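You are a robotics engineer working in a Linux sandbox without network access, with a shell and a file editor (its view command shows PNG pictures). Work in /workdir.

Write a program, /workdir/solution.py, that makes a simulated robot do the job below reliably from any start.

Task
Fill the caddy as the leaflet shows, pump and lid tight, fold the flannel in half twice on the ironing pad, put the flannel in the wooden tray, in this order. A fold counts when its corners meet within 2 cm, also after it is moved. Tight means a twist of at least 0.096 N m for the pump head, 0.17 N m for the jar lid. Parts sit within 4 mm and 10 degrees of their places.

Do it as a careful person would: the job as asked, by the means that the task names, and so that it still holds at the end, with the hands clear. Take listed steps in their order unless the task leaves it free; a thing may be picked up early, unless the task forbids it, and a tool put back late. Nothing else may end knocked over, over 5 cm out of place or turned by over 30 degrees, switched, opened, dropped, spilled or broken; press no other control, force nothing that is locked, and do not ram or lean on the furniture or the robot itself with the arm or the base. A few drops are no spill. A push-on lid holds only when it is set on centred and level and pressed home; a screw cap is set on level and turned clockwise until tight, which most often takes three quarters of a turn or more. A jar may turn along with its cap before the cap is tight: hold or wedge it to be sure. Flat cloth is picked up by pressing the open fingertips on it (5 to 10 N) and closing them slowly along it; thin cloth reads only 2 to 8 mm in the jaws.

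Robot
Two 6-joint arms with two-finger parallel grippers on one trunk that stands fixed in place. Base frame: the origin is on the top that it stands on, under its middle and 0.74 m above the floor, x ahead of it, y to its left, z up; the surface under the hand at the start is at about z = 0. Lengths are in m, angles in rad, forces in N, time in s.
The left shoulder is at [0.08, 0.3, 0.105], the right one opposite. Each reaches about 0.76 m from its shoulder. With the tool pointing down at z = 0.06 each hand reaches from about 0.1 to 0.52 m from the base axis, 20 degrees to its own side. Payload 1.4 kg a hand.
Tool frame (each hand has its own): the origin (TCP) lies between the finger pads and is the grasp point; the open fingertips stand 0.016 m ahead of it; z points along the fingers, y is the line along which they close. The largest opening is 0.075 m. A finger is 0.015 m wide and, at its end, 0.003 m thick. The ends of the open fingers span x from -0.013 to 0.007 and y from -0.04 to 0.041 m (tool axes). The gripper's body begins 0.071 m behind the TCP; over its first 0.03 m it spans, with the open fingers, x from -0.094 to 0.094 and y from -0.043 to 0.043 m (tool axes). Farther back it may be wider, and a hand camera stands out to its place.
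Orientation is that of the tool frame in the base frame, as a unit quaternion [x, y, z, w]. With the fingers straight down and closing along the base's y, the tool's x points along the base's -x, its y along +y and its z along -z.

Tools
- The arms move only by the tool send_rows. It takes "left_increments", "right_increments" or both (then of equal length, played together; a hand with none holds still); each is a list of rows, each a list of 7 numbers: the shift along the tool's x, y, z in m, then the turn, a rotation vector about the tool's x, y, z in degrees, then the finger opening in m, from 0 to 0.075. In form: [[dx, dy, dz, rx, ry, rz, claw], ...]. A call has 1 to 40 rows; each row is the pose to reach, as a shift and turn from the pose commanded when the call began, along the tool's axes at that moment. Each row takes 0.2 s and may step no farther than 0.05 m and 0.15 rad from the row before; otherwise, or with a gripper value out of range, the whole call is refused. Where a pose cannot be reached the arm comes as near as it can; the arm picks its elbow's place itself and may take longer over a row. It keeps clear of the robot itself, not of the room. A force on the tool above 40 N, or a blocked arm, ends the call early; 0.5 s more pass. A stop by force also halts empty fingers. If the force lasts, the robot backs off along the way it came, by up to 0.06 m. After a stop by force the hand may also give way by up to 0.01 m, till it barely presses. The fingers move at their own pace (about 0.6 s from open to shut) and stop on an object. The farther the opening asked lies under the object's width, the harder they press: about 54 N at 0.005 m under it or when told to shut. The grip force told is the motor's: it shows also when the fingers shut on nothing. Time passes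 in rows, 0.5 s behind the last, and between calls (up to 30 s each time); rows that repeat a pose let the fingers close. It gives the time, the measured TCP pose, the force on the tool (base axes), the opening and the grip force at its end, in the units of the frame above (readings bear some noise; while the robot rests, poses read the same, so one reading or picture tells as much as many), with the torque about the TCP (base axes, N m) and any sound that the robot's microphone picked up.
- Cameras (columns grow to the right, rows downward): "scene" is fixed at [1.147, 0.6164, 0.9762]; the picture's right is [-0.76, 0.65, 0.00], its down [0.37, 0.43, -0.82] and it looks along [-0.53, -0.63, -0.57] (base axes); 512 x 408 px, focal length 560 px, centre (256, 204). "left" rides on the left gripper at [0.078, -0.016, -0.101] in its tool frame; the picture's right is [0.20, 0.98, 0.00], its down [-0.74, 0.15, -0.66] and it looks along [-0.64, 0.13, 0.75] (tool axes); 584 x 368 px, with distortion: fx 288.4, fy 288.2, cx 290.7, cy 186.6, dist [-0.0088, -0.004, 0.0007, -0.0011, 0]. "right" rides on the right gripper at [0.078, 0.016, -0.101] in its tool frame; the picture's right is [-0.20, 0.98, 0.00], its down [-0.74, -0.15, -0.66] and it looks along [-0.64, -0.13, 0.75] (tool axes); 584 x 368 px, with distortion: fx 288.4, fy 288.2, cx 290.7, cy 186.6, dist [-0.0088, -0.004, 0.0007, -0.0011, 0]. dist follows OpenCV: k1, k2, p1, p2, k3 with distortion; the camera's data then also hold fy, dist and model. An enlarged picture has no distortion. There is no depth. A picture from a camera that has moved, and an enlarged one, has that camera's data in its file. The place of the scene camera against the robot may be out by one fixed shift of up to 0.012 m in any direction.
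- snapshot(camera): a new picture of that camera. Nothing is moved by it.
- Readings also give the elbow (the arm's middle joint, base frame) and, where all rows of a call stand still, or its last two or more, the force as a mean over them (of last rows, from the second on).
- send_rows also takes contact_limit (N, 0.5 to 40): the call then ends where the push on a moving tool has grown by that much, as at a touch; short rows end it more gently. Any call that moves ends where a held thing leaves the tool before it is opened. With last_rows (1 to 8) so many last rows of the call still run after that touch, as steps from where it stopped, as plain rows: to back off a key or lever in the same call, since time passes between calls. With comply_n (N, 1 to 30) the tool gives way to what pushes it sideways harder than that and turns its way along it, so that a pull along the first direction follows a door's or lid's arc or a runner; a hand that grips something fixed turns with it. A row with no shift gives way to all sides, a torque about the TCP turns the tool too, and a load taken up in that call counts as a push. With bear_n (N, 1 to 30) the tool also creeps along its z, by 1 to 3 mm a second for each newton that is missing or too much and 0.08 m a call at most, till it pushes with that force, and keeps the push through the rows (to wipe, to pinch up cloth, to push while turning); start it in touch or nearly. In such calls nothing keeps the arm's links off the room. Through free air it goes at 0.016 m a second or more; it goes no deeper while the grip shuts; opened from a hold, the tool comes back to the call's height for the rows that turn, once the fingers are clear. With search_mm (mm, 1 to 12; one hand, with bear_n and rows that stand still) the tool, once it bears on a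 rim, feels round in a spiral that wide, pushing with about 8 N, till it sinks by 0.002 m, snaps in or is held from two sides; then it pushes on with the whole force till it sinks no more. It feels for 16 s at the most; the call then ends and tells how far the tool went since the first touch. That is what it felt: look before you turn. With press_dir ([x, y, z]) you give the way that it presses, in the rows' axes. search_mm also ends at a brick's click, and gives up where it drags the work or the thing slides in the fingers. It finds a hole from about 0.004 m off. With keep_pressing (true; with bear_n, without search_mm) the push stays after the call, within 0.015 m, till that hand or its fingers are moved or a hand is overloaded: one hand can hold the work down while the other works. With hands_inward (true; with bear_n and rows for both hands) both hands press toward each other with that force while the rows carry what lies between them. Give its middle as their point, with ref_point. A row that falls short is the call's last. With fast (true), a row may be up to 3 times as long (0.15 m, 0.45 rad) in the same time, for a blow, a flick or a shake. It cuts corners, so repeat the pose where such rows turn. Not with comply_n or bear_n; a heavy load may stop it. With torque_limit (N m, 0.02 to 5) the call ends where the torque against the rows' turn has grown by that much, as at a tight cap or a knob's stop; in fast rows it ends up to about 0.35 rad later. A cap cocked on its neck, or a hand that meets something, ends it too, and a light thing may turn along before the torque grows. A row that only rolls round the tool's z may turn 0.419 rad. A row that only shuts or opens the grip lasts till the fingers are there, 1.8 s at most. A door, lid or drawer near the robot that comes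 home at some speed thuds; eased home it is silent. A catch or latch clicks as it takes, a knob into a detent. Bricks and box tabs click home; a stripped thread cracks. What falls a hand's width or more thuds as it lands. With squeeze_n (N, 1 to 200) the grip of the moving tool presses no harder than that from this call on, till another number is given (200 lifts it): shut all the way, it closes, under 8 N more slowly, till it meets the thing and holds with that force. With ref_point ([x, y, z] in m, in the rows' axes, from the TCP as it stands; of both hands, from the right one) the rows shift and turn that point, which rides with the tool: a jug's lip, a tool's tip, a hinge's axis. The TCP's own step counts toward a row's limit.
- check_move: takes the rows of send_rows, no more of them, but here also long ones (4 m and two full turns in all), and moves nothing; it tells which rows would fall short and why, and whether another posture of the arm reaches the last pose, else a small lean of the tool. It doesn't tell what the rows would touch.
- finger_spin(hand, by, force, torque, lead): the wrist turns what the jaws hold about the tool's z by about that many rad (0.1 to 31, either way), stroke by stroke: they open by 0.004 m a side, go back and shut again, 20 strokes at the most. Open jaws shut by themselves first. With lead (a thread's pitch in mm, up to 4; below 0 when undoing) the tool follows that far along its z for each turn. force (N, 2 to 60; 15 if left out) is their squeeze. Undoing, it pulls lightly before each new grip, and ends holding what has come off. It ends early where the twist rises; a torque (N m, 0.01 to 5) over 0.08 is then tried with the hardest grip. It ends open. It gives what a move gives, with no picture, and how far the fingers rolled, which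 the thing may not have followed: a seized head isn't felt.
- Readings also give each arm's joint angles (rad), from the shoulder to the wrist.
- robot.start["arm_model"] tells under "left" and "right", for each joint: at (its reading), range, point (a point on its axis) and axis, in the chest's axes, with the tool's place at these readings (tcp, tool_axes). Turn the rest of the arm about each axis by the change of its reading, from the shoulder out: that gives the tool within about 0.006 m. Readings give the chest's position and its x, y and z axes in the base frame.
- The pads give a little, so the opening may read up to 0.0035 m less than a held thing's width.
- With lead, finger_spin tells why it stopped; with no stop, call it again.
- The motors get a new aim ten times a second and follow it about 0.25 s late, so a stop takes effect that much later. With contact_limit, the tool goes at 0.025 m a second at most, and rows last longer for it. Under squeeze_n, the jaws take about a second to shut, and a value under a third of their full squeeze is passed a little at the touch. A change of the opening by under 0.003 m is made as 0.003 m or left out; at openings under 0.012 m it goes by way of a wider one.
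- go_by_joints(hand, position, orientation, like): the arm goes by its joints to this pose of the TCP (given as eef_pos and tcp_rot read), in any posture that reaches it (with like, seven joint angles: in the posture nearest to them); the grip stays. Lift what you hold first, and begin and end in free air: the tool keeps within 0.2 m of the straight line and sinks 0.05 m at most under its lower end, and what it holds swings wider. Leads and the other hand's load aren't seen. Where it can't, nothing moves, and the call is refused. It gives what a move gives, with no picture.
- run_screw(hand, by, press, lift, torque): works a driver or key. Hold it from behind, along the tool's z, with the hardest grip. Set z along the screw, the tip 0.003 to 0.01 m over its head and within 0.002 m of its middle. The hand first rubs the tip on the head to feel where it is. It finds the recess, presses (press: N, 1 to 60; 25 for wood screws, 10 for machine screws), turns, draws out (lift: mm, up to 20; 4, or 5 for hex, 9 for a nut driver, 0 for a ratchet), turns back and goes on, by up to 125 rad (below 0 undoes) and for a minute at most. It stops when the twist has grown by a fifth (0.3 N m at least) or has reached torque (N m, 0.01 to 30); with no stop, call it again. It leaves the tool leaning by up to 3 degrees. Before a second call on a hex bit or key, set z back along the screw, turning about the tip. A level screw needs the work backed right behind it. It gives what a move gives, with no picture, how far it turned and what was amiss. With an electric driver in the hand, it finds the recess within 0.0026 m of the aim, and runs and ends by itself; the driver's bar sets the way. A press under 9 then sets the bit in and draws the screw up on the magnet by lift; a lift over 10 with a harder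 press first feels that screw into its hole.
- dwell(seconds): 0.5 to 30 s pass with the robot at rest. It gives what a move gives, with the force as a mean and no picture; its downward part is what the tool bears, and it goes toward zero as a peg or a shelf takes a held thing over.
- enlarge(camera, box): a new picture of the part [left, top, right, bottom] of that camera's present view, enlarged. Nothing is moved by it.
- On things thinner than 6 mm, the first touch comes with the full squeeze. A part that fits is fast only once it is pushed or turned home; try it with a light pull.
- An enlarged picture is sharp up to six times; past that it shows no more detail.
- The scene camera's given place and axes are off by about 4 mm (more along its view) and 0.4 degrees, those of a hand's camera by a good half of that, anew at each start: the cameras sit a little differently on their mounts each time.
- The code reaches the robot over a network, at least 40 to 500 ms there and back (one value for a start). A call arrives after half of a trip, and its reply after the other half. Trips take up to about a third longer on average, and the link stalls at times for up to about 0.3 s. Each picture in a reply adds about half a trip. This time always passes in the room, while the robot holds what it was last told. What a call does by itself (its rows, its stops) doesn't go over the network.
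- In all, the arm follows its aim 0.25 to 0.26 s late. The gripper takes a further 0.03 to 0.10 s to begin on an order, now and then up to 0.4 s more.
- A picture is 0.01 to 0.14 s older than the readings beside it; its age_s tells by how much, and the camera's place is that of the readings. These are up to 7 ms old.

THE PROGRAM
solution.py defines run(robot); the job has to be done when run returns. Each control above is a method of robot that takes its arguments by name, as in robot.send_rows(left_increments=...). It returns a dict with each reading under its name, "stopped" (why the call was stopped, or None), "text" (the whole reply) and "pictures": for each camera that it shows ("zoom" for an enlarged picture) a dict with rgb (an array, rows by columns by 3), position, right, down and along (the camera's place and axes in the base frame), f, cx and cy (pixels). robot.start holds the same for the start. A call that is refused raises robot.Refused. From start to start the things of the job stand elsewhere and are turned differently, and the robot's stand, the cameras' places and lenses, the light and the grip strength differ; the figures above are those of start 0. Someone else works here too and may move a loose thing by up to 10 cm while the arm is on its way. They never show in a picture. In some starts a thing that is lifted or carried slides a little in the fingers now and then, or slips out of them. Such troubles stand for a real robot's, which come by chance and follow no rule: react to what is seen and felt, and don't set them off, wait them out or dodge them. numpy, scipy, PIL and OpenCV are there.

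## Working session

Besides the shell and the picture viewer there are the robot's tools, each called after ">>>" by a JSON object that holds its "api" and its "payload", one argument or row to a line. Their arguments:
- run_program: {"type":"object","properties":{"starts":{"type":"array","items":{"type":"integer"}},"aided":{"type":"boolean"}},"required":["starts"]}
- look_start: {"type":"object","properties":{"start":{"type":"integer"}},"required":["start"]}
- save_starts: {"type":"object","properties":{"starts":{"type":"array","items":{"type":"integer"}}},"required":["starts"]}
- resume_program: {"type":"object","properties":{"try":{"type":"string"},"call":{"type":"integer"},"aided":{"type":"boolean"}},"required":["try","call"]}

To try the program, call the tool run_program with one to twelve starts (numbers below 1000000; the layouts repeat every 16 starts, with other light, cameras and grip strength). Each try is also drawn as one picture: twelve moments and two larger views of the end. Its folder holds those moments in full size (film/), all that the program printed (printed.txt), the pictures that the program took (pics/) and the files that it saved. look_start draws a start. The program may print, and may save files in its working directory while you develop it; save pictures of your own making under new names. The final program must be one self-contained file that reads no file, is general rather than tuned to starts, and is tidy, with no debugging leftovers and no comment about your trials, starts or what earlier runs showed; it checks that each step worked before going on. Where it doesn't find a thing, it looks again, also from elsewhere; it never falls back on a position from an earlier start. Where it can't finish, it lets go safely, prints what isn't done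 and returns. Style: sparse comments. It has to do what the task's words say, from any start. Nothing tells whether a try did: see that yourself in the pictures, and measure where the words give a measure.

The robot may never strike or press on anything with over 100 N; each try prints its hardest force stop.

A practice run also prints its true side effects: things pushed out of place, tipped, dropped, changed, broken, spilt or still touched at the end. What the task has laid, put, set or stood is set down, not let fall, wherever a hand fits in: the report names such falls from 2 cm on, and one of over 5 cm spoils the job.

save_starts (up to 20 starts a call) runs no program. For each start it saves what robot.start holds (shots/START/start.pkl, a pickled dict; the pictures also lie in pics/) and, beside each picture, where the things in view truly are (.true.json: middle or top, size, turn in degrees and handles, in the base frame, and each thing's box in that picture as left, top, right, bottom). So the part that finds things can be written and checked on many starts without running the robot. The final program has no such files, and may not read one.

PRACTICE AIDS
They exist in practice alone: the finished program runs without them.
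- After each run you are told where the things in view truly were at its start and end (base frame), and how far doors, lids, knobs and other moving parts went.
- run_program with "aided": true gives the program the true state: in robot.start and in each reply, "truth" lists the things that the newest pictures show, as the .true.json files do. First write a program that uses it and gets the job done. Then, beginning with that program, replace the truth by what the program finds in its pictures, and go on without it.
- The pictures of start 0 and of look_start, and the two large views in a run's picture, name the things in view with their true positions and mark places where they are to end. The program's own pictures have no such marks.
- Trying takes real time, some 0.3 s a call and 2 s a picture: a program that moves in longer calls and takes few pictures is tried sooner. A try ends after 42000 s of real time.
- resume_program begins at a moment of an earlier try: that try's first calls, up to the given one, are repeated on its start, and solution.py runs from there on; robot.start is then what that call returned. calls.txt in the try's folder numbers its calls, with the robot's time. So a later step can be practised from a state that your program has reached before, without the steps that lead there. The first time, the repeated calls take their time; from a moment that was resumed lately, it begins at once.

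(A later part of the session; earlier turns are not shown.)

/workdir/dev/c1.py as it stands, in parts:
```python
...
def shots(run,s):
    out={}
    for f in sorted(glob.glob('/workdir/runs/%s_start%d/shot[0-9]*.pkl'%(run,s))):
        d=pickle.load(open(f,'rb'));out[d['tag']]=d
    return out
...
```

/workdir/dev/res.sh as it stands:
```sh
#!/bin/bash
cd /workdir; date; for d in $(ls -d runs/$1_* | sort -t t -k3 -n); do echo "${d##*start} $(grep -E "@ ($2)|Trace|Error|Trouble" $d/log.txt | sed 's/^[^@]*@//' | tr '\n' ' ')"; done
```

```bash
cd /workdir; cat src/p8_cloth.py; cat dev/xe.py
```

```text
# ---------------------------------------------------------------- the flannel
# u runs away from the robot and v to its left, both along the cloth's sides.

SIDE = 0.282
SPAN = 0.207
SKEW = 0
DRAG = 0.03


def heading(direction):
    return np.arctan2(direction[1], direction[0])


def at_height(p, z):
    return p * [1, 1, 0] + z * MM * Z


def arc(A, B):
    """Poses that carry a hem over from A to B without dragging the cloth below."""
    shares = np.linspace(0, 1, 7)[1:, None]
    shares = 0.6 * shares + 0.2 * (1 - np.cos(np.pi * shares))
    rise = 0.035 * (np.sin(np.pi * shares) + 1 - abs(2 * shares - 1))
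    return posed(A @ small(shares * between(A, B)), tips(A) + shares * (tips(B) - tips(A)) + rise * Z)


class Outline:
    """The flannel's outline in a view, where no arm is in front of it."""

    def __init__(self, view):
        fine = cv2.resize(view.purple, None, fx=2, fy=2, interpolation=cv2.INTER_CUBIC)
        if not view.cloth.any():
            raise Trouble('the flannel is not in sight')
        level = max(0.3 * np.median(view.purple[view.cloth]), 0.05)
        patches = cv2.findContours((fine > level).astype(np.uint8), cv2.RETR_EXTERNAL, cv2.CHAIN_APPROX_NONE)[0]
        least = max([1000] + [0.15 * cv2.contourArea(patch) for patch in patches])
        patches = [(patch[:, 0] - 0.5) / 2 for patch in patches if cv2.contourArea(patch) > least]
        if not patches:
            raise Trouble('the flannel is not in sight')
        uv = np.array([np.vstack([np.roll(patch, k, 0) for patch in patches]) for k in (0, 6, -6)])
        self.eye, self.open = place_of(view.T), ~view.look_up(view.covered, uv[0])
        self.rays = np.dstack([(uv - view.centre) / view.f, np.ones(uv.shape[:2])]) @ view.T[:3, :3].T

    def points(self, z):
        return self.eye + self.rays * (z * MM - self.eye[2]) / self.rays[..., 2:]

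    def extent(self, u, z):
        """The least rectangle round it: its middle, its axis nearest to u, and its sizes along and across that."""
        P = self.points(z)[0, self.open | (self.open.mean() < 0.3)]
        angle = cv2.minAreaRect(P[:, :2].astype(np.float32) / MM)[2] * DEG
        axes = turn(Z, heading(u) + wrap(angle - heading(u), np.pi / 2))[:3, :3]
        P = P @ axes
        return axes @ (P.min(0) + P.max(0)) / 2, axes[:, 0], np.ptp(P, axis=0)[:2]

    def beyond(self, point, outward, low, high, reach=0.035):
        """How far outward of the point the side beside it lies; a side that faces the camera shows its low edge."""
        P = self.points(low if (self.eye - point) @ outward > 0 else high) - point
        beside = (abs(P[0] @ np.cross(Z, outward)) < 15 * MM) & (abs(P[0] @ outward) < reach)
        beside &= self.open & (abs(unit(P[1] - P[2]) @ outward) < 0.5)
        return np.median(P[0, beside] @ outward) if beside.sum() > 10 else 0

    def corner(self, guess, inward, insets, high, reach=0.035):
        """A corner near the guess, from where its two sides lie at these distances from it."""
        for _ in range(2):
            for a, b, inset in zip(inward, inward[::-1], insets):
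                guess = guess - a * self.beyond(guess + inset * MM * b, -a, 23.5, high, reach)
        return at_height(guess, 0)


class Flannel:
    """Folds the flannel toward the robot with both hands, then from right to left, and takes it to the tray."""

    def __init__(self, world, eyes, right, left):
        self.world, self.eyes, self.right, self.left = world, eyes, right, left
        self.u = X

    @property
    def axes(self):
        return self.u, np.cross(Z, self.u)

    def look(self, arm):
        self.eyes.look([self.eyes.hand(arm), self.eyes.around(self.world['pad'], 0.19)])

    def outline(self, *names):
        corners = [carry(self.world[name], 1.15 * SHAPES[name].points) for name in names]
        view = self.eyes.zoom(np.vstack(corners + [points + 0.04 * Z for points in corners]))
        self.world.aim(view)
        return Outline(view)

    def drift(self, name, least=4 * MM):
        """How the pad or the tray has been moved since the last look, or None."""
        before = self.world[name]
        self.eyes.look([self.eyes.around(before, 0.21)])
        after = self.world[name]
        if norm(place_of(after) - place_of(before)) > least:
            return shift(place_of(after)) @ turn(Z, wrap(yaw_of(after) - yaw_of(before), np.pi / 2)) @ shift(-place_of(before))

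    def level(self, arm, p, yaw, room=0.25):
        """Fingertips level at p and closing across the bearing yaw, as upright as the joints allow."""
        poses = posed(aimed(heading(self.u) + yaw * DEG, np.arange(0, 46, 2) * DEG), p)
        rooms = [arm.joints(poses @ shift(side * Y))[1] for side in (-0.03, 0, 0.03)]
        return poses[np.minimum(np.min(rooms, 0), room).argmax()]

    def hover(self, arm, T, width):
        """Looks from over a pose, which tells how the arm errs there."""
        arm.claw, arm.gripping = width, False
        arm.go(arm.within_reach(raised(T, 0.04)[None])[0])
        self.look(arm)

    def pinch(self, arm, T, width, inner, force, least):
        """Presses the open fingertips on the cloth and shuts them; the finger on the inner side keeps its place."""
        def press(rows):
            return arm.send(rows, bear_n=force, press_dir=(-arm.command[2, :3]).tolist(), squeeze_n=40)

        for force in (force, force + 1, force + 3):
            arm.glide(raised(T, 7 * MM), 8 * MM)
            arm.settle(raised(T, 6 * MM), END, 0.7 * MM, 2)
            press([[0] * 6 + [width]] * 8)
            arm.claw, arm.gripping = 0, True
            for _ in range(5):
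                way = inner @ arm.command[:3, :3] / 2
                claws = np.r_[np.arange(arm.width - 8 * MM, 13 * MM, -8 * MM), 0, 0, 0]
                shifts = np.outer(arm.width + 8 * MM - np.maximum(claws - 8 * MM, 6 * MM), way)
                if press(np.c_[shifts, 0 * shifts, claws].tolist()):
                    break
            if arm.width > least * MM:
                return
            arm.jaws(width)
            arm.glide(raised(arm.pose, 0.025))
            arm.command = arm.reading
        raise Trouble('the %s hand gets no hold of the flannel' % arm.name)

    @staticmethod
    def carry(ways, step=12 * MM, settle=0):
        arrived = move(ways, step)
        for _ in range(settle):
            if arrived and max(norm(tips(way[-1]) - arm.tip) for arm, way in ways.items()) > 1.5 * MM:
                arrived = move({arm: [posed(arm.pose, tips(way[-1]))] for arm, way in ways.items()}, trust=0.9)
        if not arrived or min(arm.width for arm in ways) < MM:
            raise Trouble('the flannel was not carried through: %s' % (next(iter(ways)).halted or 'it slipped'))

    def lift(self, arms, height):
        self.carry({arm: [raised(arm.pose, height)] for arm in arms})
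        for arm in arms:
            arm.command = arm.reading

    def lay(self, goals):
        """Carries what the hands hold over to these poses, and after the pad should that be moved meanwhile."""
        self.carry({arm: arc(arm.pose, goal) for arm, goal in goals.items()}, 15 * MM, 2)
        drift = self.drift('pad')
        if drift is not None:
            self.u = drift[:3, :3] @ self.u
            self.carry({arm: [raised(goal, 0.02), raised(drift @ goal, 0.02), drift @ goal] for arm, goal in goals.items()}, settle=2)

    @staticmethod
    def let_go(arms, width, back):
        for arm in arms:
            arm.claw, arm.gripping = width, False
        play({arm: np.array([arm.solve(arm.command)] * 3) for arm in arms})
        for arm in arms:
            move({arm: [raised(arm.pose @ shift(-away * Z), up) for away, up in ((0.03, 0.003), (back, 0.04))]})

    def give_up(self):
        """Lowers whatever cloth the hands hold, and lets it go."""
        arms = [arm for arm in (self.right, self.left) if arm.gripping]
        if arms:
            move({arm: [posed(arm.pose, at_height(arm.tip, min(arm.tip[2] / MM + 8, 50)))] for arm in arms}, trust=1)
            self.let_go(arms, 0.05, 0.04)

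    def stand_clear(self):
        for arm, spot, yaw in ((self.left, (0.19, 0, 0), 0), (self.right, (0.14, -0.04, 0), -40)):
            rest = posed(aimed(yaw * DEG, 0), at_height(arm.foot + spot, 125))
            if norm(arm.tip - tips(rest)) > 0.03:
                arm.go(arm.within_reach(rest[None])[0])

    def far_grips(self):
        """The right hand takes the far side next to its corner, the left hand takes its corner on the diagonal."""
        corners = carry(self.world['flannel'], CORNERS * MM) + 25 * MM * Z
        self.u = unit(np.cross(corners[2] - corners[3], Z))
        u, v = self.axes
        return (leaned(self.level(self.right, corners[0] + 43 * MM * v - 16 * MM * u, -90, 0.05), -u, 3),
                self.level(self.left, corners[1] - 21.5 * MM * unit(u + v), -45)), corners

    def near_grips(self, middle, held):
        """Where the hands lay the far corners on the near ones; they lean so that the corners flop outward."""
        u, v = self.axes
        spots = [middle + (length + short * MM) * u + aside * MM * v for length, short, aside in zip(held, (0, 5), (SKEW - 91, SKEW + 114))]
        tools = [posed(aimed(heading(u) - yaw * DEG, 0), at_height(p, 42)) for p, yaw in zip(spots, (90, 135))]
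        return [leaned(T, T[:3, 1], 40) for T in tools]

    def first_fold(self):
        arms = right, left = self.right, self.left
        widths = 57 * MM, 67 * MM
        if 'flannel' not in self.world.things and not self.eyes.find(
                'flannel', [self.eyes.around(self.world['pad'], 0.21)], self.world['pad'] @ turn(Z, -yaw_of(self.world['pad'])), 0.1, 0.5, 0.3):
            raise Trouble('the flannel does not lie flat')
        for i, arm in enumerate(arms):
            near = self.far_grips()[1][2:].mean(0)
            pull = np.clip(0.225 - near[0], 0.03, 0.07)
            self.hover(arm, self.near_grips(near + pull * self.u, (0.043, 0.035))[i], 0.05)
            self.hover(arm, self.far_grips()[0][i], widths[i])
        grips, (u, v) = self.far_grips()[0], self.axes
        self.world.forget('flannel')
        self.pinch(left, grips[1], widths[1], -unit(u + v), 6, 1.5)
        self.pinch(right, grips[0], widths[0], -u, 6, 1.5)
        if self.drift('pad', 8 * MM) is not None:
            raise Trouble('the pad was moved')
        self.lift(arms, 12 * MM)
        slack = SPAN - (left.tip - right.tip) @ v
        taut = {arm: shift(4 * MM * Z + side * slack / 2 * v) @ arm.pose for arm, side in zip(arms, (-1, 1))}
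        self.carry({arm: [T, shift(pull * u + 4 * MM * v + 8 * MM * Z) @ T] for arm, T in taut.items()}, settle=1)
        outline = self.outline('pad')
        near = [outline.corner(arm.tip - length * MM * u - side * inset * MM * v, (u, side * v), (22, 22), 27.3, 0.015)
                for arm, length, inset, side in zip(arms, (238.5, 247.5), (38, 35), (1, -1))]
        self.u = unit(np.cross(near[1] - near[0], Z))
        goals = self.near_grips(np.mean(near, 0), [SIDE - (arm.tip - p) @ self.u for arm, p in zip(arms, near)])
        self.carry({arm: [shift(15 * MM * Z - 20 * MM * u) @ arm.pose] for arm in arms})
        self.lay(dict(zip(arms, goals)))
        self.let_go(arms, 0.03, 0.036)

    def second_fold(self, outline, middle, size):
        arm, (u, v) = self.right, self.axes
        ends = [outline.corner(middle - size[0] / 2 * u - side * size[1] / 2 * v, (u, side * v), insets, 32.5)
                for side, insets in ((1, (22, 25)), (-1, (45, 50)))]
        self.u = unit(np.cross(ends[1] - ends[0], Z))
        u, v = self.axes

        def landing(end, held):
            return leaned(posed(aimed(heading(u), 0), at_height(end + 0.046 * u - (held + 2 * MM) * v, 50)), -v, 45)

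        self.hover(arm, landing(ends[1] - 0.02 * v, 0.055), 0.05)
        grip = leaned(self.level(arm, at_height(ends[0] + 0.05 * u + 0.022 * v, 31), 0), v, 6)
        self.hover(arm, grip, OPEN)
        self.pinch(arm, grip, OPEN, v, 8, 5)
        if self.drift('pad', 8 * MM) is not None:
            raise Trouble('the pad was moved')
        self.lift([arm], 12 * MM)
        self.carry({arm: [shift(0.01 * Z - DRAG * v) @ arm.pose]})
        outline = self.outline('pad')
        end = outline.corner(ends[1] + ((arm.tip - ends[1]) @ v + 0.232) * v, (u, -v), (45, 50), 32)
        goal = landing(end, SIDE - (end - arm.tip) @ v)
        self.carry({arm: [shift(15 * MM * Z + 20 * MM * v) @ arm.pose]})
        self.lay({arm: goal})
        self.let_go([arm], 0.03, 0.07)

    def scoop(self, arm, T, width, inner):
        """Sweeps the lower finger along the pad and under the stack's edge, up to the other one."""
        claws = np.r_[np.arange(width - 6 * MM, 13 * MM, -6 * MM), 0, 0, 0]
        gone = (width - np.maximum(claws, 11 * MM)) / 2
        slope = abs(T[2, 1])
        path = shift(np.outer(gone, (1 - slope ** 2) ** 0.5 * inner - slope * Z)) @ T
        arm.glide(raised(T, 8 * MM), 8 * MM)
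        arm.settle(raised(T, 6 * MM), END, MM, 2)
        arm.bear(raised(T, np.array([3, 0, 0, 0, 0]) * MM), tips(T), down((0, 2, 4, 6, 7)))
        arm.claw, arm.gripping = 0, True
        aims = arm.pressing(path, tips(path)[:, None], down([7] * len(path)) + np.outer(np.minimum(gone / (6 * MM), 1), 3.5 * inner))
        for _ in range(5):
            rest = claws <= max(arm.width - 3 * MM, 0)
            if arm.send(np.c_[np.array(arm.rows(aims[rest]))[:, :6], claws[rest]].tolist(), True, squeeze_n=40):
                break
        arm.bear(np.array([arm.pose] * 3), arm.tip, down((4, 1, 0)))

    def tray_axes(self):
        tray = self.world['tray']
        self.u = turn(Z, heading(self.u) + wrap(yaw_of(tray) - heading(self.u), np.pi / 2))[:3, 0]
        return place_of(tray), *self.axes

    def to_tray(self, outline):
        """Lifts the stack by its open end, where all layers are held, and trails it down into the tray."""
        arm, (u, v) = self.left, self.axes
        end = outline.corner(outline.extent(u, 39)[0] - 0.072 * (u - v), (u, -v), (40, 40), 45)
        grips = np.array([leaned(posed(aimed(heading(u), 0), at_height(end + 0.042 * u - 27 * MM * v, 23 + 37.5 * np.sin(lean * DEG))), -v, lean)
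                          for lean in range(22, 36)])
        grip = grips[np.minimum(arm.joints(shift(-0.035 * v) @ grips)[1], 0.15).argmax()]
        self.hover(arm, grip, OPEN)
        self.scoop(arm, grip, OPEN, -v)
        if arm.width < 6.5 * MM or self.drift('pad', 0.025) is not None:
            raise Trouble('the left hand gets no hold of the flannel')
        self.carry({arm: [shift(0.03 * Z + 0.015 * v) @ arm.pose]})
        arm.command = arm.reading

        def over_tray(along, z, lean):
            middle, u, v = self.tray_axes()
            T = leaned(posed(aimed(heading(u), 0), at_height(middle - 0.028 * u + along * MM * v, z)), -v, lean)
            return posed(turn(Z, 6 * DEG) @ T, tips(T) + (along - 45) * MM * np.tan(-6 * DEG) * u)

        up = posed(leaned(arm.pose, -v, 15), at_height(arm.tip + 0.08 * v, 150))
        self.carry({arm: [up, over_tray(-35, 160, 35)]}, 18 * MM)
        self.drift('tray')
        self.carry({arm: [over_tray(*key) for key in ((-35, 160, 35), (-35, 120, 35), (0, 80, 35), (32, 45, 27), (45, 22, 20))]}, 11 * MM)
        self.let_go([arm], 0.04, 0.05)

    def square(self):
        """Pushes the stack by its fold against the tray's wall, which evens the layers at its open end."""
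        arm = self.left

        def behind(along, z):
            middle, u, v = self.tray_axes()
            T = leaned(posed(aimed(heading(u), 0), at_height(middle - 0.018 * u + along * MM * v, z)), -v, 8)
            return arm.within_reach(T[None])[0]

        arm.claw = 2 * MM
        for _ in range(3):
            arm.go(behind(-89, 55))
            if 'tray' not in self.eyes.look([self.eyes.hand(arm), self.eyes.around(self.world['tray'], 0.15)]):
                break
        arm.stroke(behind(-89, 36))(behind(-89, 9))
        along = -40 if arm.tip[2] < 16 * MM else -71
        if along > -71:
            move({arm: [behind(along, 9)]}, 6 * MM)
        move({arm: [behind(along - 18, arm.tip[2] / MM + 1), behind(along - 20, 65)]}, 8 * MM)

    def survey(self):
        """Finds what an arm has hidden so far, with the left arm swung out of the way if need be."""
        for bearing in (None, 60, -10, 90):
            if bearing is not None:
                self.left.go(posed(aimed(bearing * DEG, 0), at_height(self.left.foot + 0.22 * turn(Z, bearing * DEG)[:3, 0], 150)))
            if not self.missing():
                return
            self.eyes.find_furniture(self.eyes.scene())
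            if not self.missing():
                return
        raise Trouble('not found: ' + ', '.join(self.missing()))

    def missing(self):
        return [name for name in ('flannel', 'pad', 'tray') if name not in self.world.things]

    def finish(self):
        """Does whichever step the flannel's outline calls for, till it lies folded in the tray."""
        world, reason, squared = self.world, 'the flannel is not in the tray', False
        self.stand_clear()
        self.survey()
        for _ in range(8):
            try:
                self.stand_clear()
                self.eyes.look([self.eyes.hand(self.right), self.eyes.scene()])
                middle = self.outline('pad', 'tray').extent(self.u, 25)[0]
                place = min(('pad', 'tray'), key=lambda name: norm(place_of(world[name]) - middle))
                outline = self.outline(place)
                middle, self.u, size = outline.extent(self.u, 30 if place == 'pad' else 25)
                if place == 'tray' and squared:
                    if size.max() < 0.2 and norm(place_of(world['tray']) - middle * [1, 1, 0]) < 0.05:
                        return
                    reason = 'the flannel does not lie folded in the tray'
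                    break
                elif place == 'tray':
                    squared = True
                    self.square()
                elif size.min() > 0.22:
                    self.first_fold()
                elif size.max() > 0.22:
                    self.second_fold(outline, middle, size)
                else:
                    self.to_tray(outline)
            except Trouble as error:
                reason = str(error)
                self.give_up()
        raise Trouble(reason)


SHOTS=[]
def I(x): return str((np.array(x)*1000).round().astype(int).tolist()).replace(' ','')
def variant():
    if not STATE['truth']: return -1
    C=np.array([[324,-249],[297,-300],[319,-263],[293,-262],[310,-254],[309,-246],[305,-259],[294,-261],[331,-259],[312,-304],[322,-287],[331,-239],[309,-305],[327,-246],[329,-242],[299,-311]])
    return int(norm(C-np.array(STATE['truth']['flannel']['centre'][:2])*1000,axis=1).argmin())
def keep(rgb,tag):
    im=cv2.resize(rgb[:,:,::-1],(358,286),interpolation=cv2.INTER_AREA);cv2.putText(im,tag,(3,14),0,0.5,(0,0,255),1);SHOTS.append(im)
    cv2.imwrite('shots.jpg',sheet(SHOTS,4))
def tcorners(): return np.array(STATE['truth']['flannel']['own_corners']) if 'flannel' in STATE['truth'] else np.zeros((4,3))
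def cshot(F,tag,view=None):
    view=view or F.eyes.around(F.world['pad'],.17,.1);keep(view.rgb,tag);c=tcorners();B=np.array(F.axes);log('#',tag,I(c))
    pickle.dump(dict(state=state_of(F.eyes),picture=view.picture,corners=c,tag=tag),open('shot%03d.pkl'%STATE['calls'],'wb'))
    if tag=='first_fold': log('@ F1',I([B@(c[3]-c[0]),B@(c[2]-c[1])]))
    if tag in('second_fold','to_tray','square'): log('@',tag[:3].upper(),I([B@(c[i]-c.mean(0))*[1,-1] for i in(2,1,0,3)]),'**%.0f**'%(1000*norm(c[:,None,:2]-c[:,:2],axis=-1).max()))
_outline=Flannel.outline
def outline(self,*names):
    _z=self.eyes.zoom;got=[];self.eyes.zoom=lambda p:got.append(_z(p)) or got[0]
    try: return _outline(self,*names)
    finally:
        del self.eyes.zoom
        if len(names)==1: cshot(self,STATE.pop('stage','held'),got[0]);ckpt(self.eyes)
Flannel.outline=outline
def staged(n):
    f=getattr(Flannel,n)
    def g(self,*a):
        log('>',n,*[I(x) for x in a[1:]]);f(self,*a);STATE['stage']=n
    setattr(Flannel,n,g)
for n in('first_fold','second_fold','to_tray','square'): staged(n)
_pinch=Flannel.pinch
def pinch(self,arm,T,*a):
    _pinch(self,arm,T,*a);log('@ nip',arm.name[0],I(np.array(self.axes)@(arm.tip-tips(T))),'w%.1f'%(arm.width*1000))
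Flannel.pinch=pinch
_corner=Outline.corner
def corner(self,guess,inward,*a):
    r=_corner(self,guess,inward,*a);log('corner',I(r),'from guess',I(np.array(inward)@(r-guess)));return r
Outline.corner=corner
_letgo=Flannel.let_go
def let_go(self,arms,*a):
    if STATE.get('more'): cshot(self,'laid')
    _letgo(arms,*a)
Flannel.let_go=let_go
_scoop=Flannel.scoop
def scoop(self,arm,T,*a):
    _scoop(self,arm,T,*a);log('@ nip',arm.name[0],I(np.array(self.axes)@(arm.tip-tips(T))),'w%.1f'%(arm.width*1000))
Flannel.scoop=scoop
_ti0=Trouble.__init__
def ti0(s,m): log('@ !!',m);_ti0(s,m)
Trouble.__init__=ti0
```

```bash
cd /workdir; for s in 97 99 101 102 103 104 106; do echo "$s $(sed -n '/@ END/,$p' runs/042_start$s/log.txt | grep '@ ' | sed 's/^[^@]*@//' | tail -n +2 | tr '\n' ' ' | cut -c1-900)"; done
```

```text
97  nip l [-14,-28] w4.1  nip r [-19,0] w4.3  F1 [[9,-13],[13,2]]  nip r [2,26] w8.5  SEC [[6,-1],[-7,-1],[-7,-2],[8,4]] **16**  nip l [0,-28] w10.9  TO_ [[11,8],[-5,-8],[-9,-3],[4,3]] **23**  SQU [[11,8],[-5,-8],[-9,-3],[4,2]] **23**  DONE 
99  nip l [-18,-28] w4.9  nip r [-19,0] w4.4  F1 [[5,-16],[-11,-1]]  nip r [2,29] w11.0  SEC [[-5,-5],[4,-6],[0,0],[0,10]] **16**  nip l [1,-25] w5.5  !! the left hand gets no hold of the flannel  nip l [-3,-29] w12.3  TO_ [[7,1],[2,-4],[-5,-3],[-4,7]] **13**  SQU [[5,3],[1,-5],[-4,-4],[-3,6]] **12**  DONE 
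101  nip l [-17,-25] w4.3  nip r [-21,0] w4.3  F1 [[14,-19],[-5,2]]  nip r [2,31] w7.1  SEC [[-5,6],[0,5],[-6,-4],[11,-7]] **20**  nip l [2,-31] w11.2  TO_ [[-2,8],[-2,1],[-7,-3],[11,-6]] **19**  SQU [[-2,8],[-1,1],[-7,-4],[10,-5]] **18**  DONE 
102  nip l [-17,-26] w4.6  nip r [-20,0] w4.2  F1 [[9,-12],[-10,5]]  nip r [2,30] w10.8  SEC [[-4,-8],[3,-5],[-4,1],[5,11]] **21**  nip r [1,31] w16.7  SEC [[-4,33],[2,-20],[-7,-8],[9,-5]] **53**  SQU [[-19,27],[11,-17],[-2,-10],[10,0]] **53**  !! the flannel does not lie folded in the tray 
103  nip l [-17,-27] w5.5  nip r [-19,-1] w4.1  F1 [[11,-18],[-7,2]]  nip r [3,26] w12.2  SEC [[-6,-3],[-3,2],[7,-15],[2,16]] **31**  nip l [4,-32] w9.6  TO_ [[10,-5],[-4,0],[2,-15],[-8,21]] **38**  SQU [[9,-5],[-4,-1],[3,-15],[-8,20]] **36**  DONE 
104  nip l [-14,-27] w5.0  nip r [-19,-1] w4.3  F1 [[10,-12],[0,5]]  nip r [2,30] w12.4  SEC [[0,3],[-3,2],[-1,-9],[4,4]] **14**  nip l [-4,-34] w10.6  TO_ [[-4,20],[-1,-8],[1,-14],[5,2]] **34**  SQU [[-4,20],[-1,-8],[1,-14],[5,2]] **34**  DONE 
106  nip l [-15,-28] w4.3  nip r [-19,1] w4.3  F1 [[11,-15],[-5,-3]]  nip r [2,28] w8.1  SEC [[-4,4],[0,-2],[-4,-4],[8,2]] **13**  nip l [2,-30] w11.3  TO_ [[9,-2],[2,-8],[-8,-1],[-2,11]] **19**  SQU [[3,-1],[4,-7],[-7,-1],[0,9]] **16**  DONE 
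```

```bash
cd /workdir; python - <<'E'
import cv2,numpy as np
ims=[cv2.imread('runs/042_start%d/shots.jpg'%s) for s in (104,103,102)]
print([i.shape for i in ims])
cv2.imwrite('/tmp/a.jpg',np.vstack([ims[0],ims[1]]))
E
```

```text
[(572, 1432, 3), (572, 1432, 3), (572, 1432, 3)]
```

View /tmp/a.jpg

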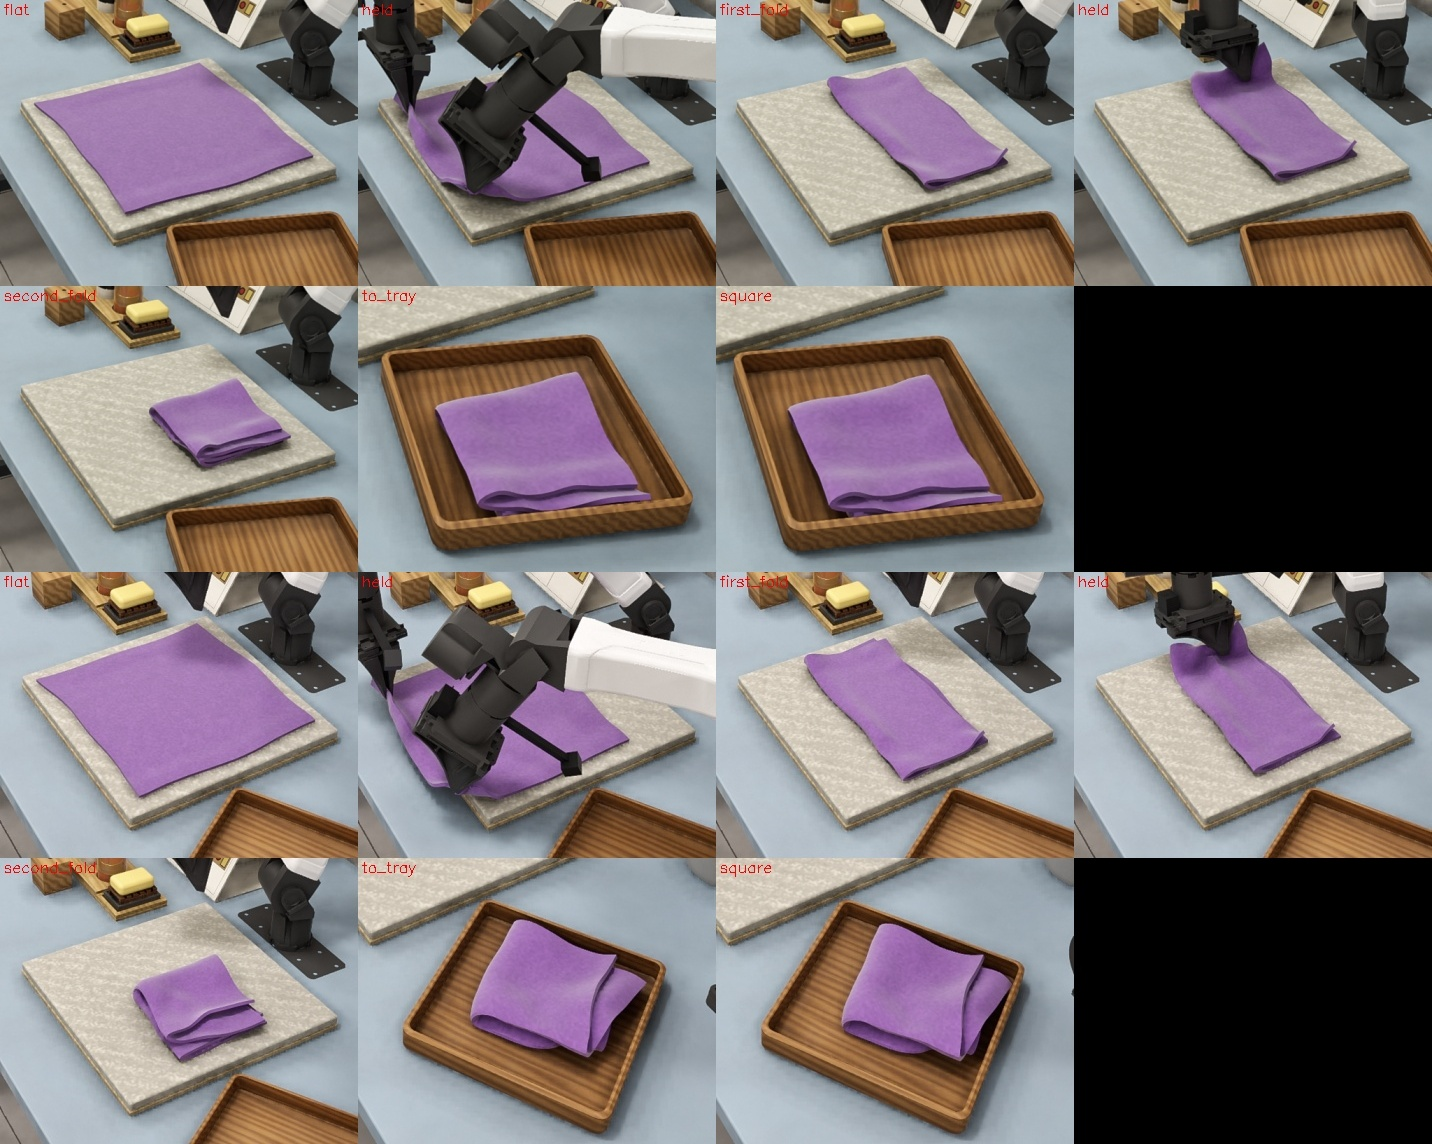

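```bash
cd /workdir; cat dev/xf.py | head -80; dev/res.sh 041 '.' | sed 's/nip [lr] \[[^]]*\] //g; s/F1 [^ ]* //' | cut -c1-520 | head -14; grep -n "'tray'" -A4 src/p2_shapes.py
```

```text
def offs(F):
    c=tcorners();B=np.array(F.axes);return np.array([B@(c[i]-c.mean(0))*[1,-1] for i in(2,1,0,3)])
def scoop2(arm,T,width,inner,more,push):
    claws=np.r_[np.arange(width-6*MM,13*MM,-6*MM),0,0,0];w=np.maximum(claws,11*MM);l0=np.arcsin(abs(T[2,1]))
    ls=l0+more*DEG*(width-w)/(width-11*MM)
    path=np.array([shift((width*np.cos(l0)-wi*np.cos(l))/2*inner-(width*np.sin(l0)-wi*np.sin(l))/2*Z)@leaned(T,inner,(l-l0)/DEG) for wi,l in zip(w,ls)])
    arm.glide(raised(T,8*MM),8*MM);arm.settle(raised(T,6*MM),END,MM,2)
    arm.bear(raised(T,np.array([3,0,0,0,0])*MM),tips(T),down((0,2,4,6,7)))
    arm.claw,arm.gripping=0,True
    aims=arm.pressing(path,tips(path)[:,None],down([7]*len(path))+np.outer(np.minimum(np.arange(1,len(path)+1)/2,1),push*inner))
    for _ in range(5):
        rest=claws<=max(arm.width-3*MM,0)
        if arm.send(np.c_[np.array(arm.rows(aims[rest]))[:,:6],claws[rest]].tolist(),True,squeeze_n=40): break
    arm.bear(np.array([arm.pose]*3),arm.tip,down((4,1,0)))
def trial(F,kind,outline):
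    arm,(u,v)=F.left,F.axes;before=offs(F)
    end=outline.corner(outline.extent(u,39)[0]-0.072*(u-v),(u,-v),(40,40),45)
    d,p,lean=dict(B=(-v,0.04*u-0.029*v,18),C=(-v,0.04*u-0.027*v,25),D=(-v,0.04*u-0.029*v,14),E=(unit(u-v),0.036*unit(u-v),22),F=(-v,0.04*u-0.017*v,45),G=(-v,0.11*u-0.027*v,25))[kind]
    T=leaned(posed(aimed(heading(d)+np.pi/2,0),at_height(end+p,23+37.5*np.sin(lean*DEG))),d,lean)
    T=arm.within_reach(T[None])[0];T=posed(T,at_height(tips(T),23+37.5*abs(T[2,1])));lean=np.degrees(np.arcsin(abs(T[2,1])))
    F.hover(arm,T,OPEN)
    if kind in'BEG': _pinch(F,arm,T,OPEN,d,8,3)
    else: scoop2(arm,T,OPEN,d,dict(C=0,D=18,F=0)[kind],dict(C=4,D=3,F=4)[kind])
    nip=(arm.tip-tips(T))@d*1000;w=arm.width*1000;p0=arm.tip+(place_of(F.world['pad'])+0.085*Y-arm.tip)*[0,1,0]
    F.carry({arm:[shift(0.03*Z-0.015*d)@arm.pose]});arm.command=arm.reading
    key=lambda a,z,l:leaned(posed(aimed(heading(d)+np.pi/2,0),at_height(p0-a*MM*d,z)),d,l)
    F.carry({arm:[posed(leaned(arm.pose,d,12),at_height(arm.tip+0.03*d,150)),key(-80,180,35)]},18*MM)
    keep(F.eyes.around(F.world['pad'],.15,.15).rgb,kind+' hang')
    F.carry({arm:[key(*k) for k in((-80,137,35),(-45,97,35),(-13,62,27),(0,39,20))]},11*MM)
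    _letgo([arm],0.04,0.05);F.stand_clear();STATE['stage']=kind
    outline=F.outline('pad');middle,F.u,size=outline.extent(F.u,30);c=tcorners();spread_=1000*norm(c[:,None,:2]-c[:,:2],axis=-1).max()
    log('@ TRY',kind,'l%.0f n%.0f w%.1f'%(lean,nip,w),I(offs(F)-before),'**%.0f**'%spread_)
    return outline,spread_
def experiment(robot):
    world=Map();eyes=Eyes(robot,world);R,L=Arm(robot,'right',world),Arm(robot,'left',world);V=variant();STATE['cap']=330
    log('@ V',V);STATE['stage']='flat'
    Caddy(world,eyes,R).survey();F=Flannel(world,eyes,R,L)
    def trials(outline):
        SHOTS[:]=SHOTS[-1:];R.go(posed(aimed(-70*DEG,0),at_height(R.foot+(0.08,-0.15,0),170)));F.stand_clear=lambda:L.go(posed(aimed(0,0),at_height(L.foot+(0.22,-0.12,0),125)))
        for k in range(4):
            outline,s=trial(F,('BCDEFG' if V<6 else 'BFDGCE')[(V+k)%6],outline)
            if s>45: break
        raise SystemError('done')
    F.to_tray=trials
    with suppress(SystemError): F.finish()
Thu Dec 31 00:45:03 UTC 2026
80  V 0  w5.1  w4.4   w11.9  SEC [[-4,-3],[3,-3],[1,-2],[0,7]] **11**  TRY B l18 n37 w15.3 [[4,6],[1,-7],[0,-5],[-5,6]] **24**  TRY C l25 n34 w11.9 [[1,-5],[-1,0],[-1,1],[1,3]] **26**  TRY D l14 n32 w13.9 [[-4,7],[-2,1],[5,-5],[1,-3]] **24**  TRY E l22 n43 w10.9 [[-8,8],[30,23],[-9,-14],[-13,-18]] **52** 
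81  V 1  w5.0  w4.3   w11.8  SEC [[3,0],[2,0],[-1,-7],[-3,7]] **15**  TRY C l25 n38 w11.8 [[4,1],[-3,-5],[-1,0],[-1,3]] **18**  TRY D l18 n30 w12.4 [[4,-10],[-7,7],[-2,6],[4,-2]] **21**  TRY E l22 n46 w13.6 [[3,-4],[6,2],[0,-2],[-9,4]] **33**  TRY F l45 n26 w4.0 [[-16,-2],[1,-2],[6,-1],[9,5]] **31** 
82  V 2  w5.1  w4.3   w9.0  SEC [[-4,-5],[6,-5],[-3,0],[1,11]] **17**  TRY D l14 n22 w12.1 [[0,26],[1,-6],[0,-11],[-1,-9]] **33**  TRY E l22 n45 w9.7 [[-3,-20],[-3,-4],[4,12],[2,12]] **29**  TRY F l45 n30 w5.5 [[30,-45],[-13,5],[-7,-1],[-11,40]] **103** 
83  V 3  w5.1  w4.4   w9.9  SEC [[-3,-2],[-2,0],[1,-6],[4,8]] **14**  !! the right hand was stopped on its way: out of reach  !! the right hand was stopped on its way: out of reach  !! the right hand was stopped on its way: out of reach  !! the right hand was stopped on its way: out of reach  !! the right hand was stopped on its way: out of reach  !! the right hand was stopped on its way: out of reach [112 183] Traceback (most recent call last):     with suppress(SystemError): F.finish()     raise Trouble(reason) <
84  V 4  w5.3  w4.3   w11.5  SEC [[-4,0],[0,-1],[0,-5],[5,7]] **14**  !! the right hand was stopped on its way: out of reach  !! the right hand was stopped on its way: out of reach  !! the right hand was stopped on its way: out of reach  !! the right hand was stopped on its way: out of reach  !! the right hand was stopped on its way: out of reach  !! the right hand was stopped on its way: out of reach [113 190] Traceback (most recent call last):     with suppress(SystemError): F.finish()     raise Trouble(reason) <
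85  V 5  w5.0  w4.0   w13.0  SEC [[0,1],[6,0],[-1,-7],[-5,6]] **14**  TRY G l25 n36 w14.3 [[24,33],[16,25],[8,-8],[-48,-50]] **109** 
86  V 6  w4.4  w4.1   w11.8  SEC [[-5,-1],[4,0],[-3,-4],[4,6]] **12**  TRY B l18 n38 w15.2 [[3,12],[-3,-6],[0,-3],[-1,-3]] **18**  TRY F l45 n25 w7.4 [[-8,-10],[3,7],[2,4],[2,-1]] **14**  TRY D l16 n23 w10.7 [[1,5],[8,-18],[-6,8],[-4,5]] **30**  TRY G l29 n28 w11.5 [[62,20],[3,3],[-16,-12],[-50,-11]] **107** 
87  V 7  w4.4  w4.2   w11.4  SEC [[-3,0],[2,-1],[-2,-8],[3,8]] **17**  TRY F l45 n25 w7.8 [[-4,16],[7,-6],[-1,-5],[-2,-5]] **30**  TRY D l14 n29 w10.9 [[-11,4],[-1,-1],[5,4],[6,-6]] **38**  !! the left hand was stopped on its way: stopped in row 16 (left hand): the arm was blocked; the commanded pose is now the measured one  !! the left hand was stopped on its way: out of reach [134 274] Traceback (most recent call last):     with suppress(SystemError): F.finish()     raise Trouble('the %s hand was stopped on its w
88  V 8  w5.2  w4.1   w11.5  SEC [[-11,-2],[2,-3],[3,-3],[6,8]] **20**  !! the right hand was stopped on its way: out of reach  !! the right hand was stopped on its way: out of reach  !! the right hand was stopped on its way: out of reach  !! the right hand was stopped on its way: out of reach  !! the right hand was stopped on its way: out of reach  !! the right hand was stopped on its way: out of reach [113 145] Traceback (most recent call last):     with suppress(SystemError): F.finish()     raise Trouble(reason)
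91  V 11  w5.4  w4.2   w9.0  SEC [[3,-3],[0,-5],[-8,0],[4,9]] **14**  TRY E l22 n38 w13.1 [[19,7],[8,7],[-2,0],[-24,-15]] **45**  TRY B l18 n40 w12.8 [[5,3],[-1,-6],[-8,-10],[4,13]] **48** 
93  V 13  w5.2  w4.2   w9.9  SEC [[0,-4],[2,-6],[-6,0],[3,9]] **15**  !! the right hand was stopped on its way: out of reach  !! the right hand was stopped on its way: out of reach  !! the right hand was stopped on its way: out of reach  !! the right hand was stopped on its way: out of reach  !! the right hand was stopped on its way: out of reach  !! the right hand was stopped on its way: out of reach [113 153] Traceback (most recent call last):     with suppress(SystemError): F.finish()     raise Trouble(reason) <
94  V 14  w5.3  w4.0   w7.7  SEC [[0,0],[7,2],[-2,-7],[-5,5]] **13**  TRY D l14 n27 w13.9 [[3,4],[-1,-3],[1,-1],[-3,0]] **16**  TRY G l25 n44 w12.7 [[26,-12],[15,-2],[-23,4],[-19,10]] **60** 
204:    'tray': Shape(
205-        [square(106.5, 0.3, 14), square(107.3, 26, 14), square(102, 26, 14)],
206-        [box(107, -107, 107, 0, 26)], [box(102, -102, 102, 5, 50)], (151, 102, 58), square(80, 8, 0), 90, 0.8),
207-    'leaflet': Shape(
208-        [loop(BOARD)], [convex(BOARD + [(-96, -210, 0), (-96, 210, 0)])], [], (223, 215, 204),
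```

```bash
cd /workdir; ls -d src_bak* dev/*.py; grep -h -A1 'def to_tray' src_bak*/p8_cloth.py dev/*.py | grep '"""' | sort | uniq -c; grep -il 'spine\|crease' dev/*.py src_bak*/p8* notes* 2>/dev/null; for r in 030 031 032 033 034 035 036 037 038 039 040; do echo "$r: $(cat runs/${r}_*/log.txt 2>/dev/null | grep -o '@ [A-Za-z_0-9]*' | sort | uniq -c | tr -s ' \n' ' ')"; done | cut -c1-200
```

```text
dev/base0.py
dev/c1.py
dev/c10.py
dev/c11.py
dev/c2.py
dev/c3.py
dev/c4.py
dev/c5.py
dev/c6.py
dev/c7.py
dev/c8.py
dev/c9.py
dev/ck.py
dev/d1.py
dev/devutil.py
dev/e1.py
dev/e2.py
dev/e3.py
dev/e4.py
dev/e5.py
dev/ed.py
dev/g2.py
dev/g3.py
dev/g4.py
dev/grid.py
dev/h1.py
dev/h10.py
dev/h11.py
dev/h12.py
dev/h2.py
dev/h3.py
dev/h4.py
dev/h5.py
dev/h6.py
dev/h7.py
dev/h8.py
dev/h9.py
dev/k1.py
dev/k2.py
dev/k3.py
dev/kin.py
dev/lib.py
dev/m1.py
dev/m2.py
dev/m3.py
dev/m4.py
dev/m5.py
dev/m6.py
dev/m7.py
dev/m8.py
dev/meas.py
dev/plot.py
dev/r1.py
dev/r2.py
dev/sh.py
dev/sheet.py
dev/shim.py
dev/sim.py
dev/sim2.py
dev/sub.py
dev/t1.py
dev/t2.py
dev/t3.py
dev/t4.py
dev/t5.py
dev/t6.py
dev/t7.py
dev/t8.py
dev/t9.py
dev/vis0.py
dev/x1.py
dev/x2.py
dev/x3.py
dev/x4.py
dev/x5.py
dev/x6.py
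dev/x7.py
dev/x8.py
dev/x9.py
dev/xa.py
dev/xb.py
dev/xc.py
dev/xd.py
dev/xe.py
dev/xf.py
dev/xg.py
dev/xh.py
dev/xi.py
dev/xj.py
dev/xr.py
src_bak_030
src_bak_032
src_bak_033
src_bak_035
src_bak_038
src_bak_040
      6         """Lifts the stack by its open end, where all layers are held, and trails it down into the tray."""
030:  10 @ DONE 10 @ F1 10 @ SEC 10 @ TO_ 10 @ V 40 @ nip 
031:  37 @ 1 @ DONE 104 @ LOW 37 @ TW 12 @ V 1 @ grip 2 @ seat_of 2 @ turn 
032:  3 @ DONE 
033:  49 @ 5 @ DONE 18 @ LOW 72 @ TW 6 @ V 
034:  24 @ 4 @ DONE 8 @ END 164 @ LOW 131 @ TW 8 @ V 1 @ grip 1 @ self 
035: 
036:  11 @ 4 @ DONE 10 @ END 78 @ LOW 142 @ TW 96 @ UNSTEADY 10 @ V 
037: 
038:  26 @ 4 @ DONE 49 @ GR 109 @ LOW 759 @ TR 8 @ V 
039:  30 @ 36 @ GR 23 @ LOW 141 @ TR 12 @ V 
040:  3 @ 11 @ DONE 11 @ F1 10 @ Ju 11 @ Jv 11 @ SEC 11 @ T0 11 @ TO_ 12 @ V 45 @ nip 
```

```bash
cd /workdir; dev/res.sh 040 'SEC|TO_|SQ|PU|X' | cut -c1-420; cat runs/042_start104/log.txt | grep -A22 'nip l \[-4' | cut -c1-170 | head -30
```

```text
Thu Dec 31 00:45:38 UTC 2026
80  SEC [[-5,-1],[5,-3],[1,-2],[0,5]] **10**  TO_ [[6,0],[7,-6],[-5,-2],[-8,7]] **19** 
81  SEC [[3,-9],[5,-5],[-4,2],[-4,12]] **22**  TO_ [[22,-21],[-3,3],[-10,4],[-10,14]] **47** 
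82  SEC [[-7,-3],[5,-6],[-5,3],[7,7]] **16**  TO_ [[6,14],[4,-6],[-10,-5],[-1,-2]] **24** 
83  SEC [[-4,-4],[4,-2],[0,-3],[0,9]] **13**  TO_ [[-7,10],[-1,0],[10,-13],[-2,3]] **28** 
84  SEC [[-6,0],[1,-1],[0,-5],[5,6]] **13**  TO_ [[2,1],[-1,-2],[-2,-4],[2,5]] **9** 
85 [18 25] Traceback (most recent call last):     raise Trouble('not found: ' + ', '.join(name for name in SHAPES if name not in world.things)) <run_path>.Trouble: not found: tray 
86  SEC [[-4,1],[3,0],[0,-7],[2,7]] **14**  TO_ [[20,-5],[-1,-3],[-9,-5],[-10,13]] **35** 
87  SEC [[-8,4],[0,1],[0,-8],[7,4]] **15**  TO_ [[-4,6],[0,-4],[-1,-5],[5,3]] **11** 
88  SEC [[-10,2],[3,-2],[2,-4],[5,3]] **15**  TO_ [[-10,10],[2,-4],[4,-7],[4,1]] **22** [131 187] Traceback (most recent call last):     raise Trouble('a move was refused: %s' % error) from None <run_path>.Trouble: a move was refused: row 23 steps farther than a row can; nothing moved 
89  SEC [[-5,7],[-3,1],[-2,-6],[10,-2]] **17**  TO_ [[-5,12],[-1,-8],[-3,-4],[9,0]] **21** 
90  SEC [[-6,7],[-1,-2],[-2,-4],[9,-1]] **17**  TO_ [[-1,6],[4,-6],[-5,-3],[2,3]] **13** 
91  SEC [[-3,6],[-2,-2],[-5,-4],[9,1]] **15**  TO_ [[6,8],[-3,-7],[-7,-3],[4,3]] **17** 
[632 1027] @ nip l [-4,-34] w10.6
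[633 1027] look#132 cpu 0.2  cad9 pad9 tra9 lea10 bot3 lid5 dis9 res7 hol7 jar9 soa10 blo9 sha6 ERR bottle[-2 -6  0] jar[-3 -8  0] holder[-2 -6 -1] tealight[-3 -8  0] sha
[634 1029]    send_rows 3 {} l p[ 256.4 -191.5   83.1] F[-1.4  1.  -2.4] M[ 0.01 -0.04  0.09] w10.6 g32  
[635 1033]    send_rows 16 {} l p[342.   34.2 180. ] F[-7.4  2.1 -3.8] M[0.06 0.05 0.22] w10.4 g31  
[636 1033] look#133 cpu 0.3  cad10 pad10 tra8 lea10 bot6 lid7 dis8 res6 hol5 jar9 soa10 blo9 sha7 ERR bottle[-2 -6  0] jar[-3 -8  0] holder[-2 -6 -1] tealight[-3 -8  0] s
[637 1038]    send_rows 16 {} l p[361.4 103.5  46.7] F[0.5 0.4 1.4] M[-0.16  0.12  0.08] w10.1 g33  
[638 1039]    send_rows 3 {} l p[361.9 104.4  45.3] F[ 0.4 -0.4  0.1] M[-0.01  0.05  0.03] w40.1 g0  
[639 1041]    send_rows 8 {} l p[362.8 121.7 125.5] F[-0.1  0.3 -2.7] M[-0.04 -0.03  0.03] w40.1 g0  
[640 1044]    send_rows 9 {} l p[251.4 303.4 145.3] F[ 2.  -1.   0.5] M[-0.03  0.    0.04] w40.1 g0  
[642 1044] look#134 cpu 0.5  cad10 pad10 lea10 bot8 lid7 dis8 res7 hol8 jar9 soa9 sha7 pum6 || cad9 pad9 tra7 lea10 bot10 lid9 dis7 res5 hol8 jar9 soa10 blo9 sha8 pum9 ER
[644 1044] # to_tray [[329,172,33],[325,167,8],[314,141,8],[328,156,29]]
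[644 1044] @ TO_ [[-4,20],[-1,-8],[1,-14],[5,2]] **34**
[644 1044] CKPT 644 
[644 1044] > square
[645 1048]    send_rows 16 {} l p[328.1 -27.3  74.3] F[-3.9  5.7 -2.3] M[-0.06 -0.02 -0.04] w1.8 g0  
[647 1048] look#135 cpu 0.1  pad9 tra8 || pad9 tra9 ERR bottle[-2 -6  0] jar[-3 -8  0] holder[-2 -6 -1] tealight[-3 -8  0] shade[-3 -7  0] dish[-2 -7  0] rest[-2 -6  0] s
[648 1051]    send_rows 6 {} l p[328.  -29.9  53.7] F[ 1.1 -1.2 -0.5] M[ 0.01  0.   -0.01] w1.8 g0  
[648 1051]    stroke0 miss [-0.4  1.5 -0.8]
[649 1052]    send_rows 6 {} l p[330.9 -31.3  29.2] F[ 4.5 -5.   1.3] M[ 0.03  0.02 -0.01] w1.8 g0  
[649 1052]    stroke miss [2.6 0.4 1.7]
[650 1055]    send_rows 8 {} l p[341.4  12.8  24.6] F[ 1.3 -2.9  0.4] M[0.   0.   0.07] w1.6 g0  
[651 1057]    send_rows 9 {} l p[336.8  -0.6  77.1] F[ 0.6  0.3 -0.2] M[-0.03 -0.03  0.  ] w1.8 g0  
[652 1061]    send_rows 15 {} l p[251.5 304.1 142.3] F[ 1.4 -1.1 -0.4] M[ 0.02 -0.09  0.04] w1.8 g0  
```

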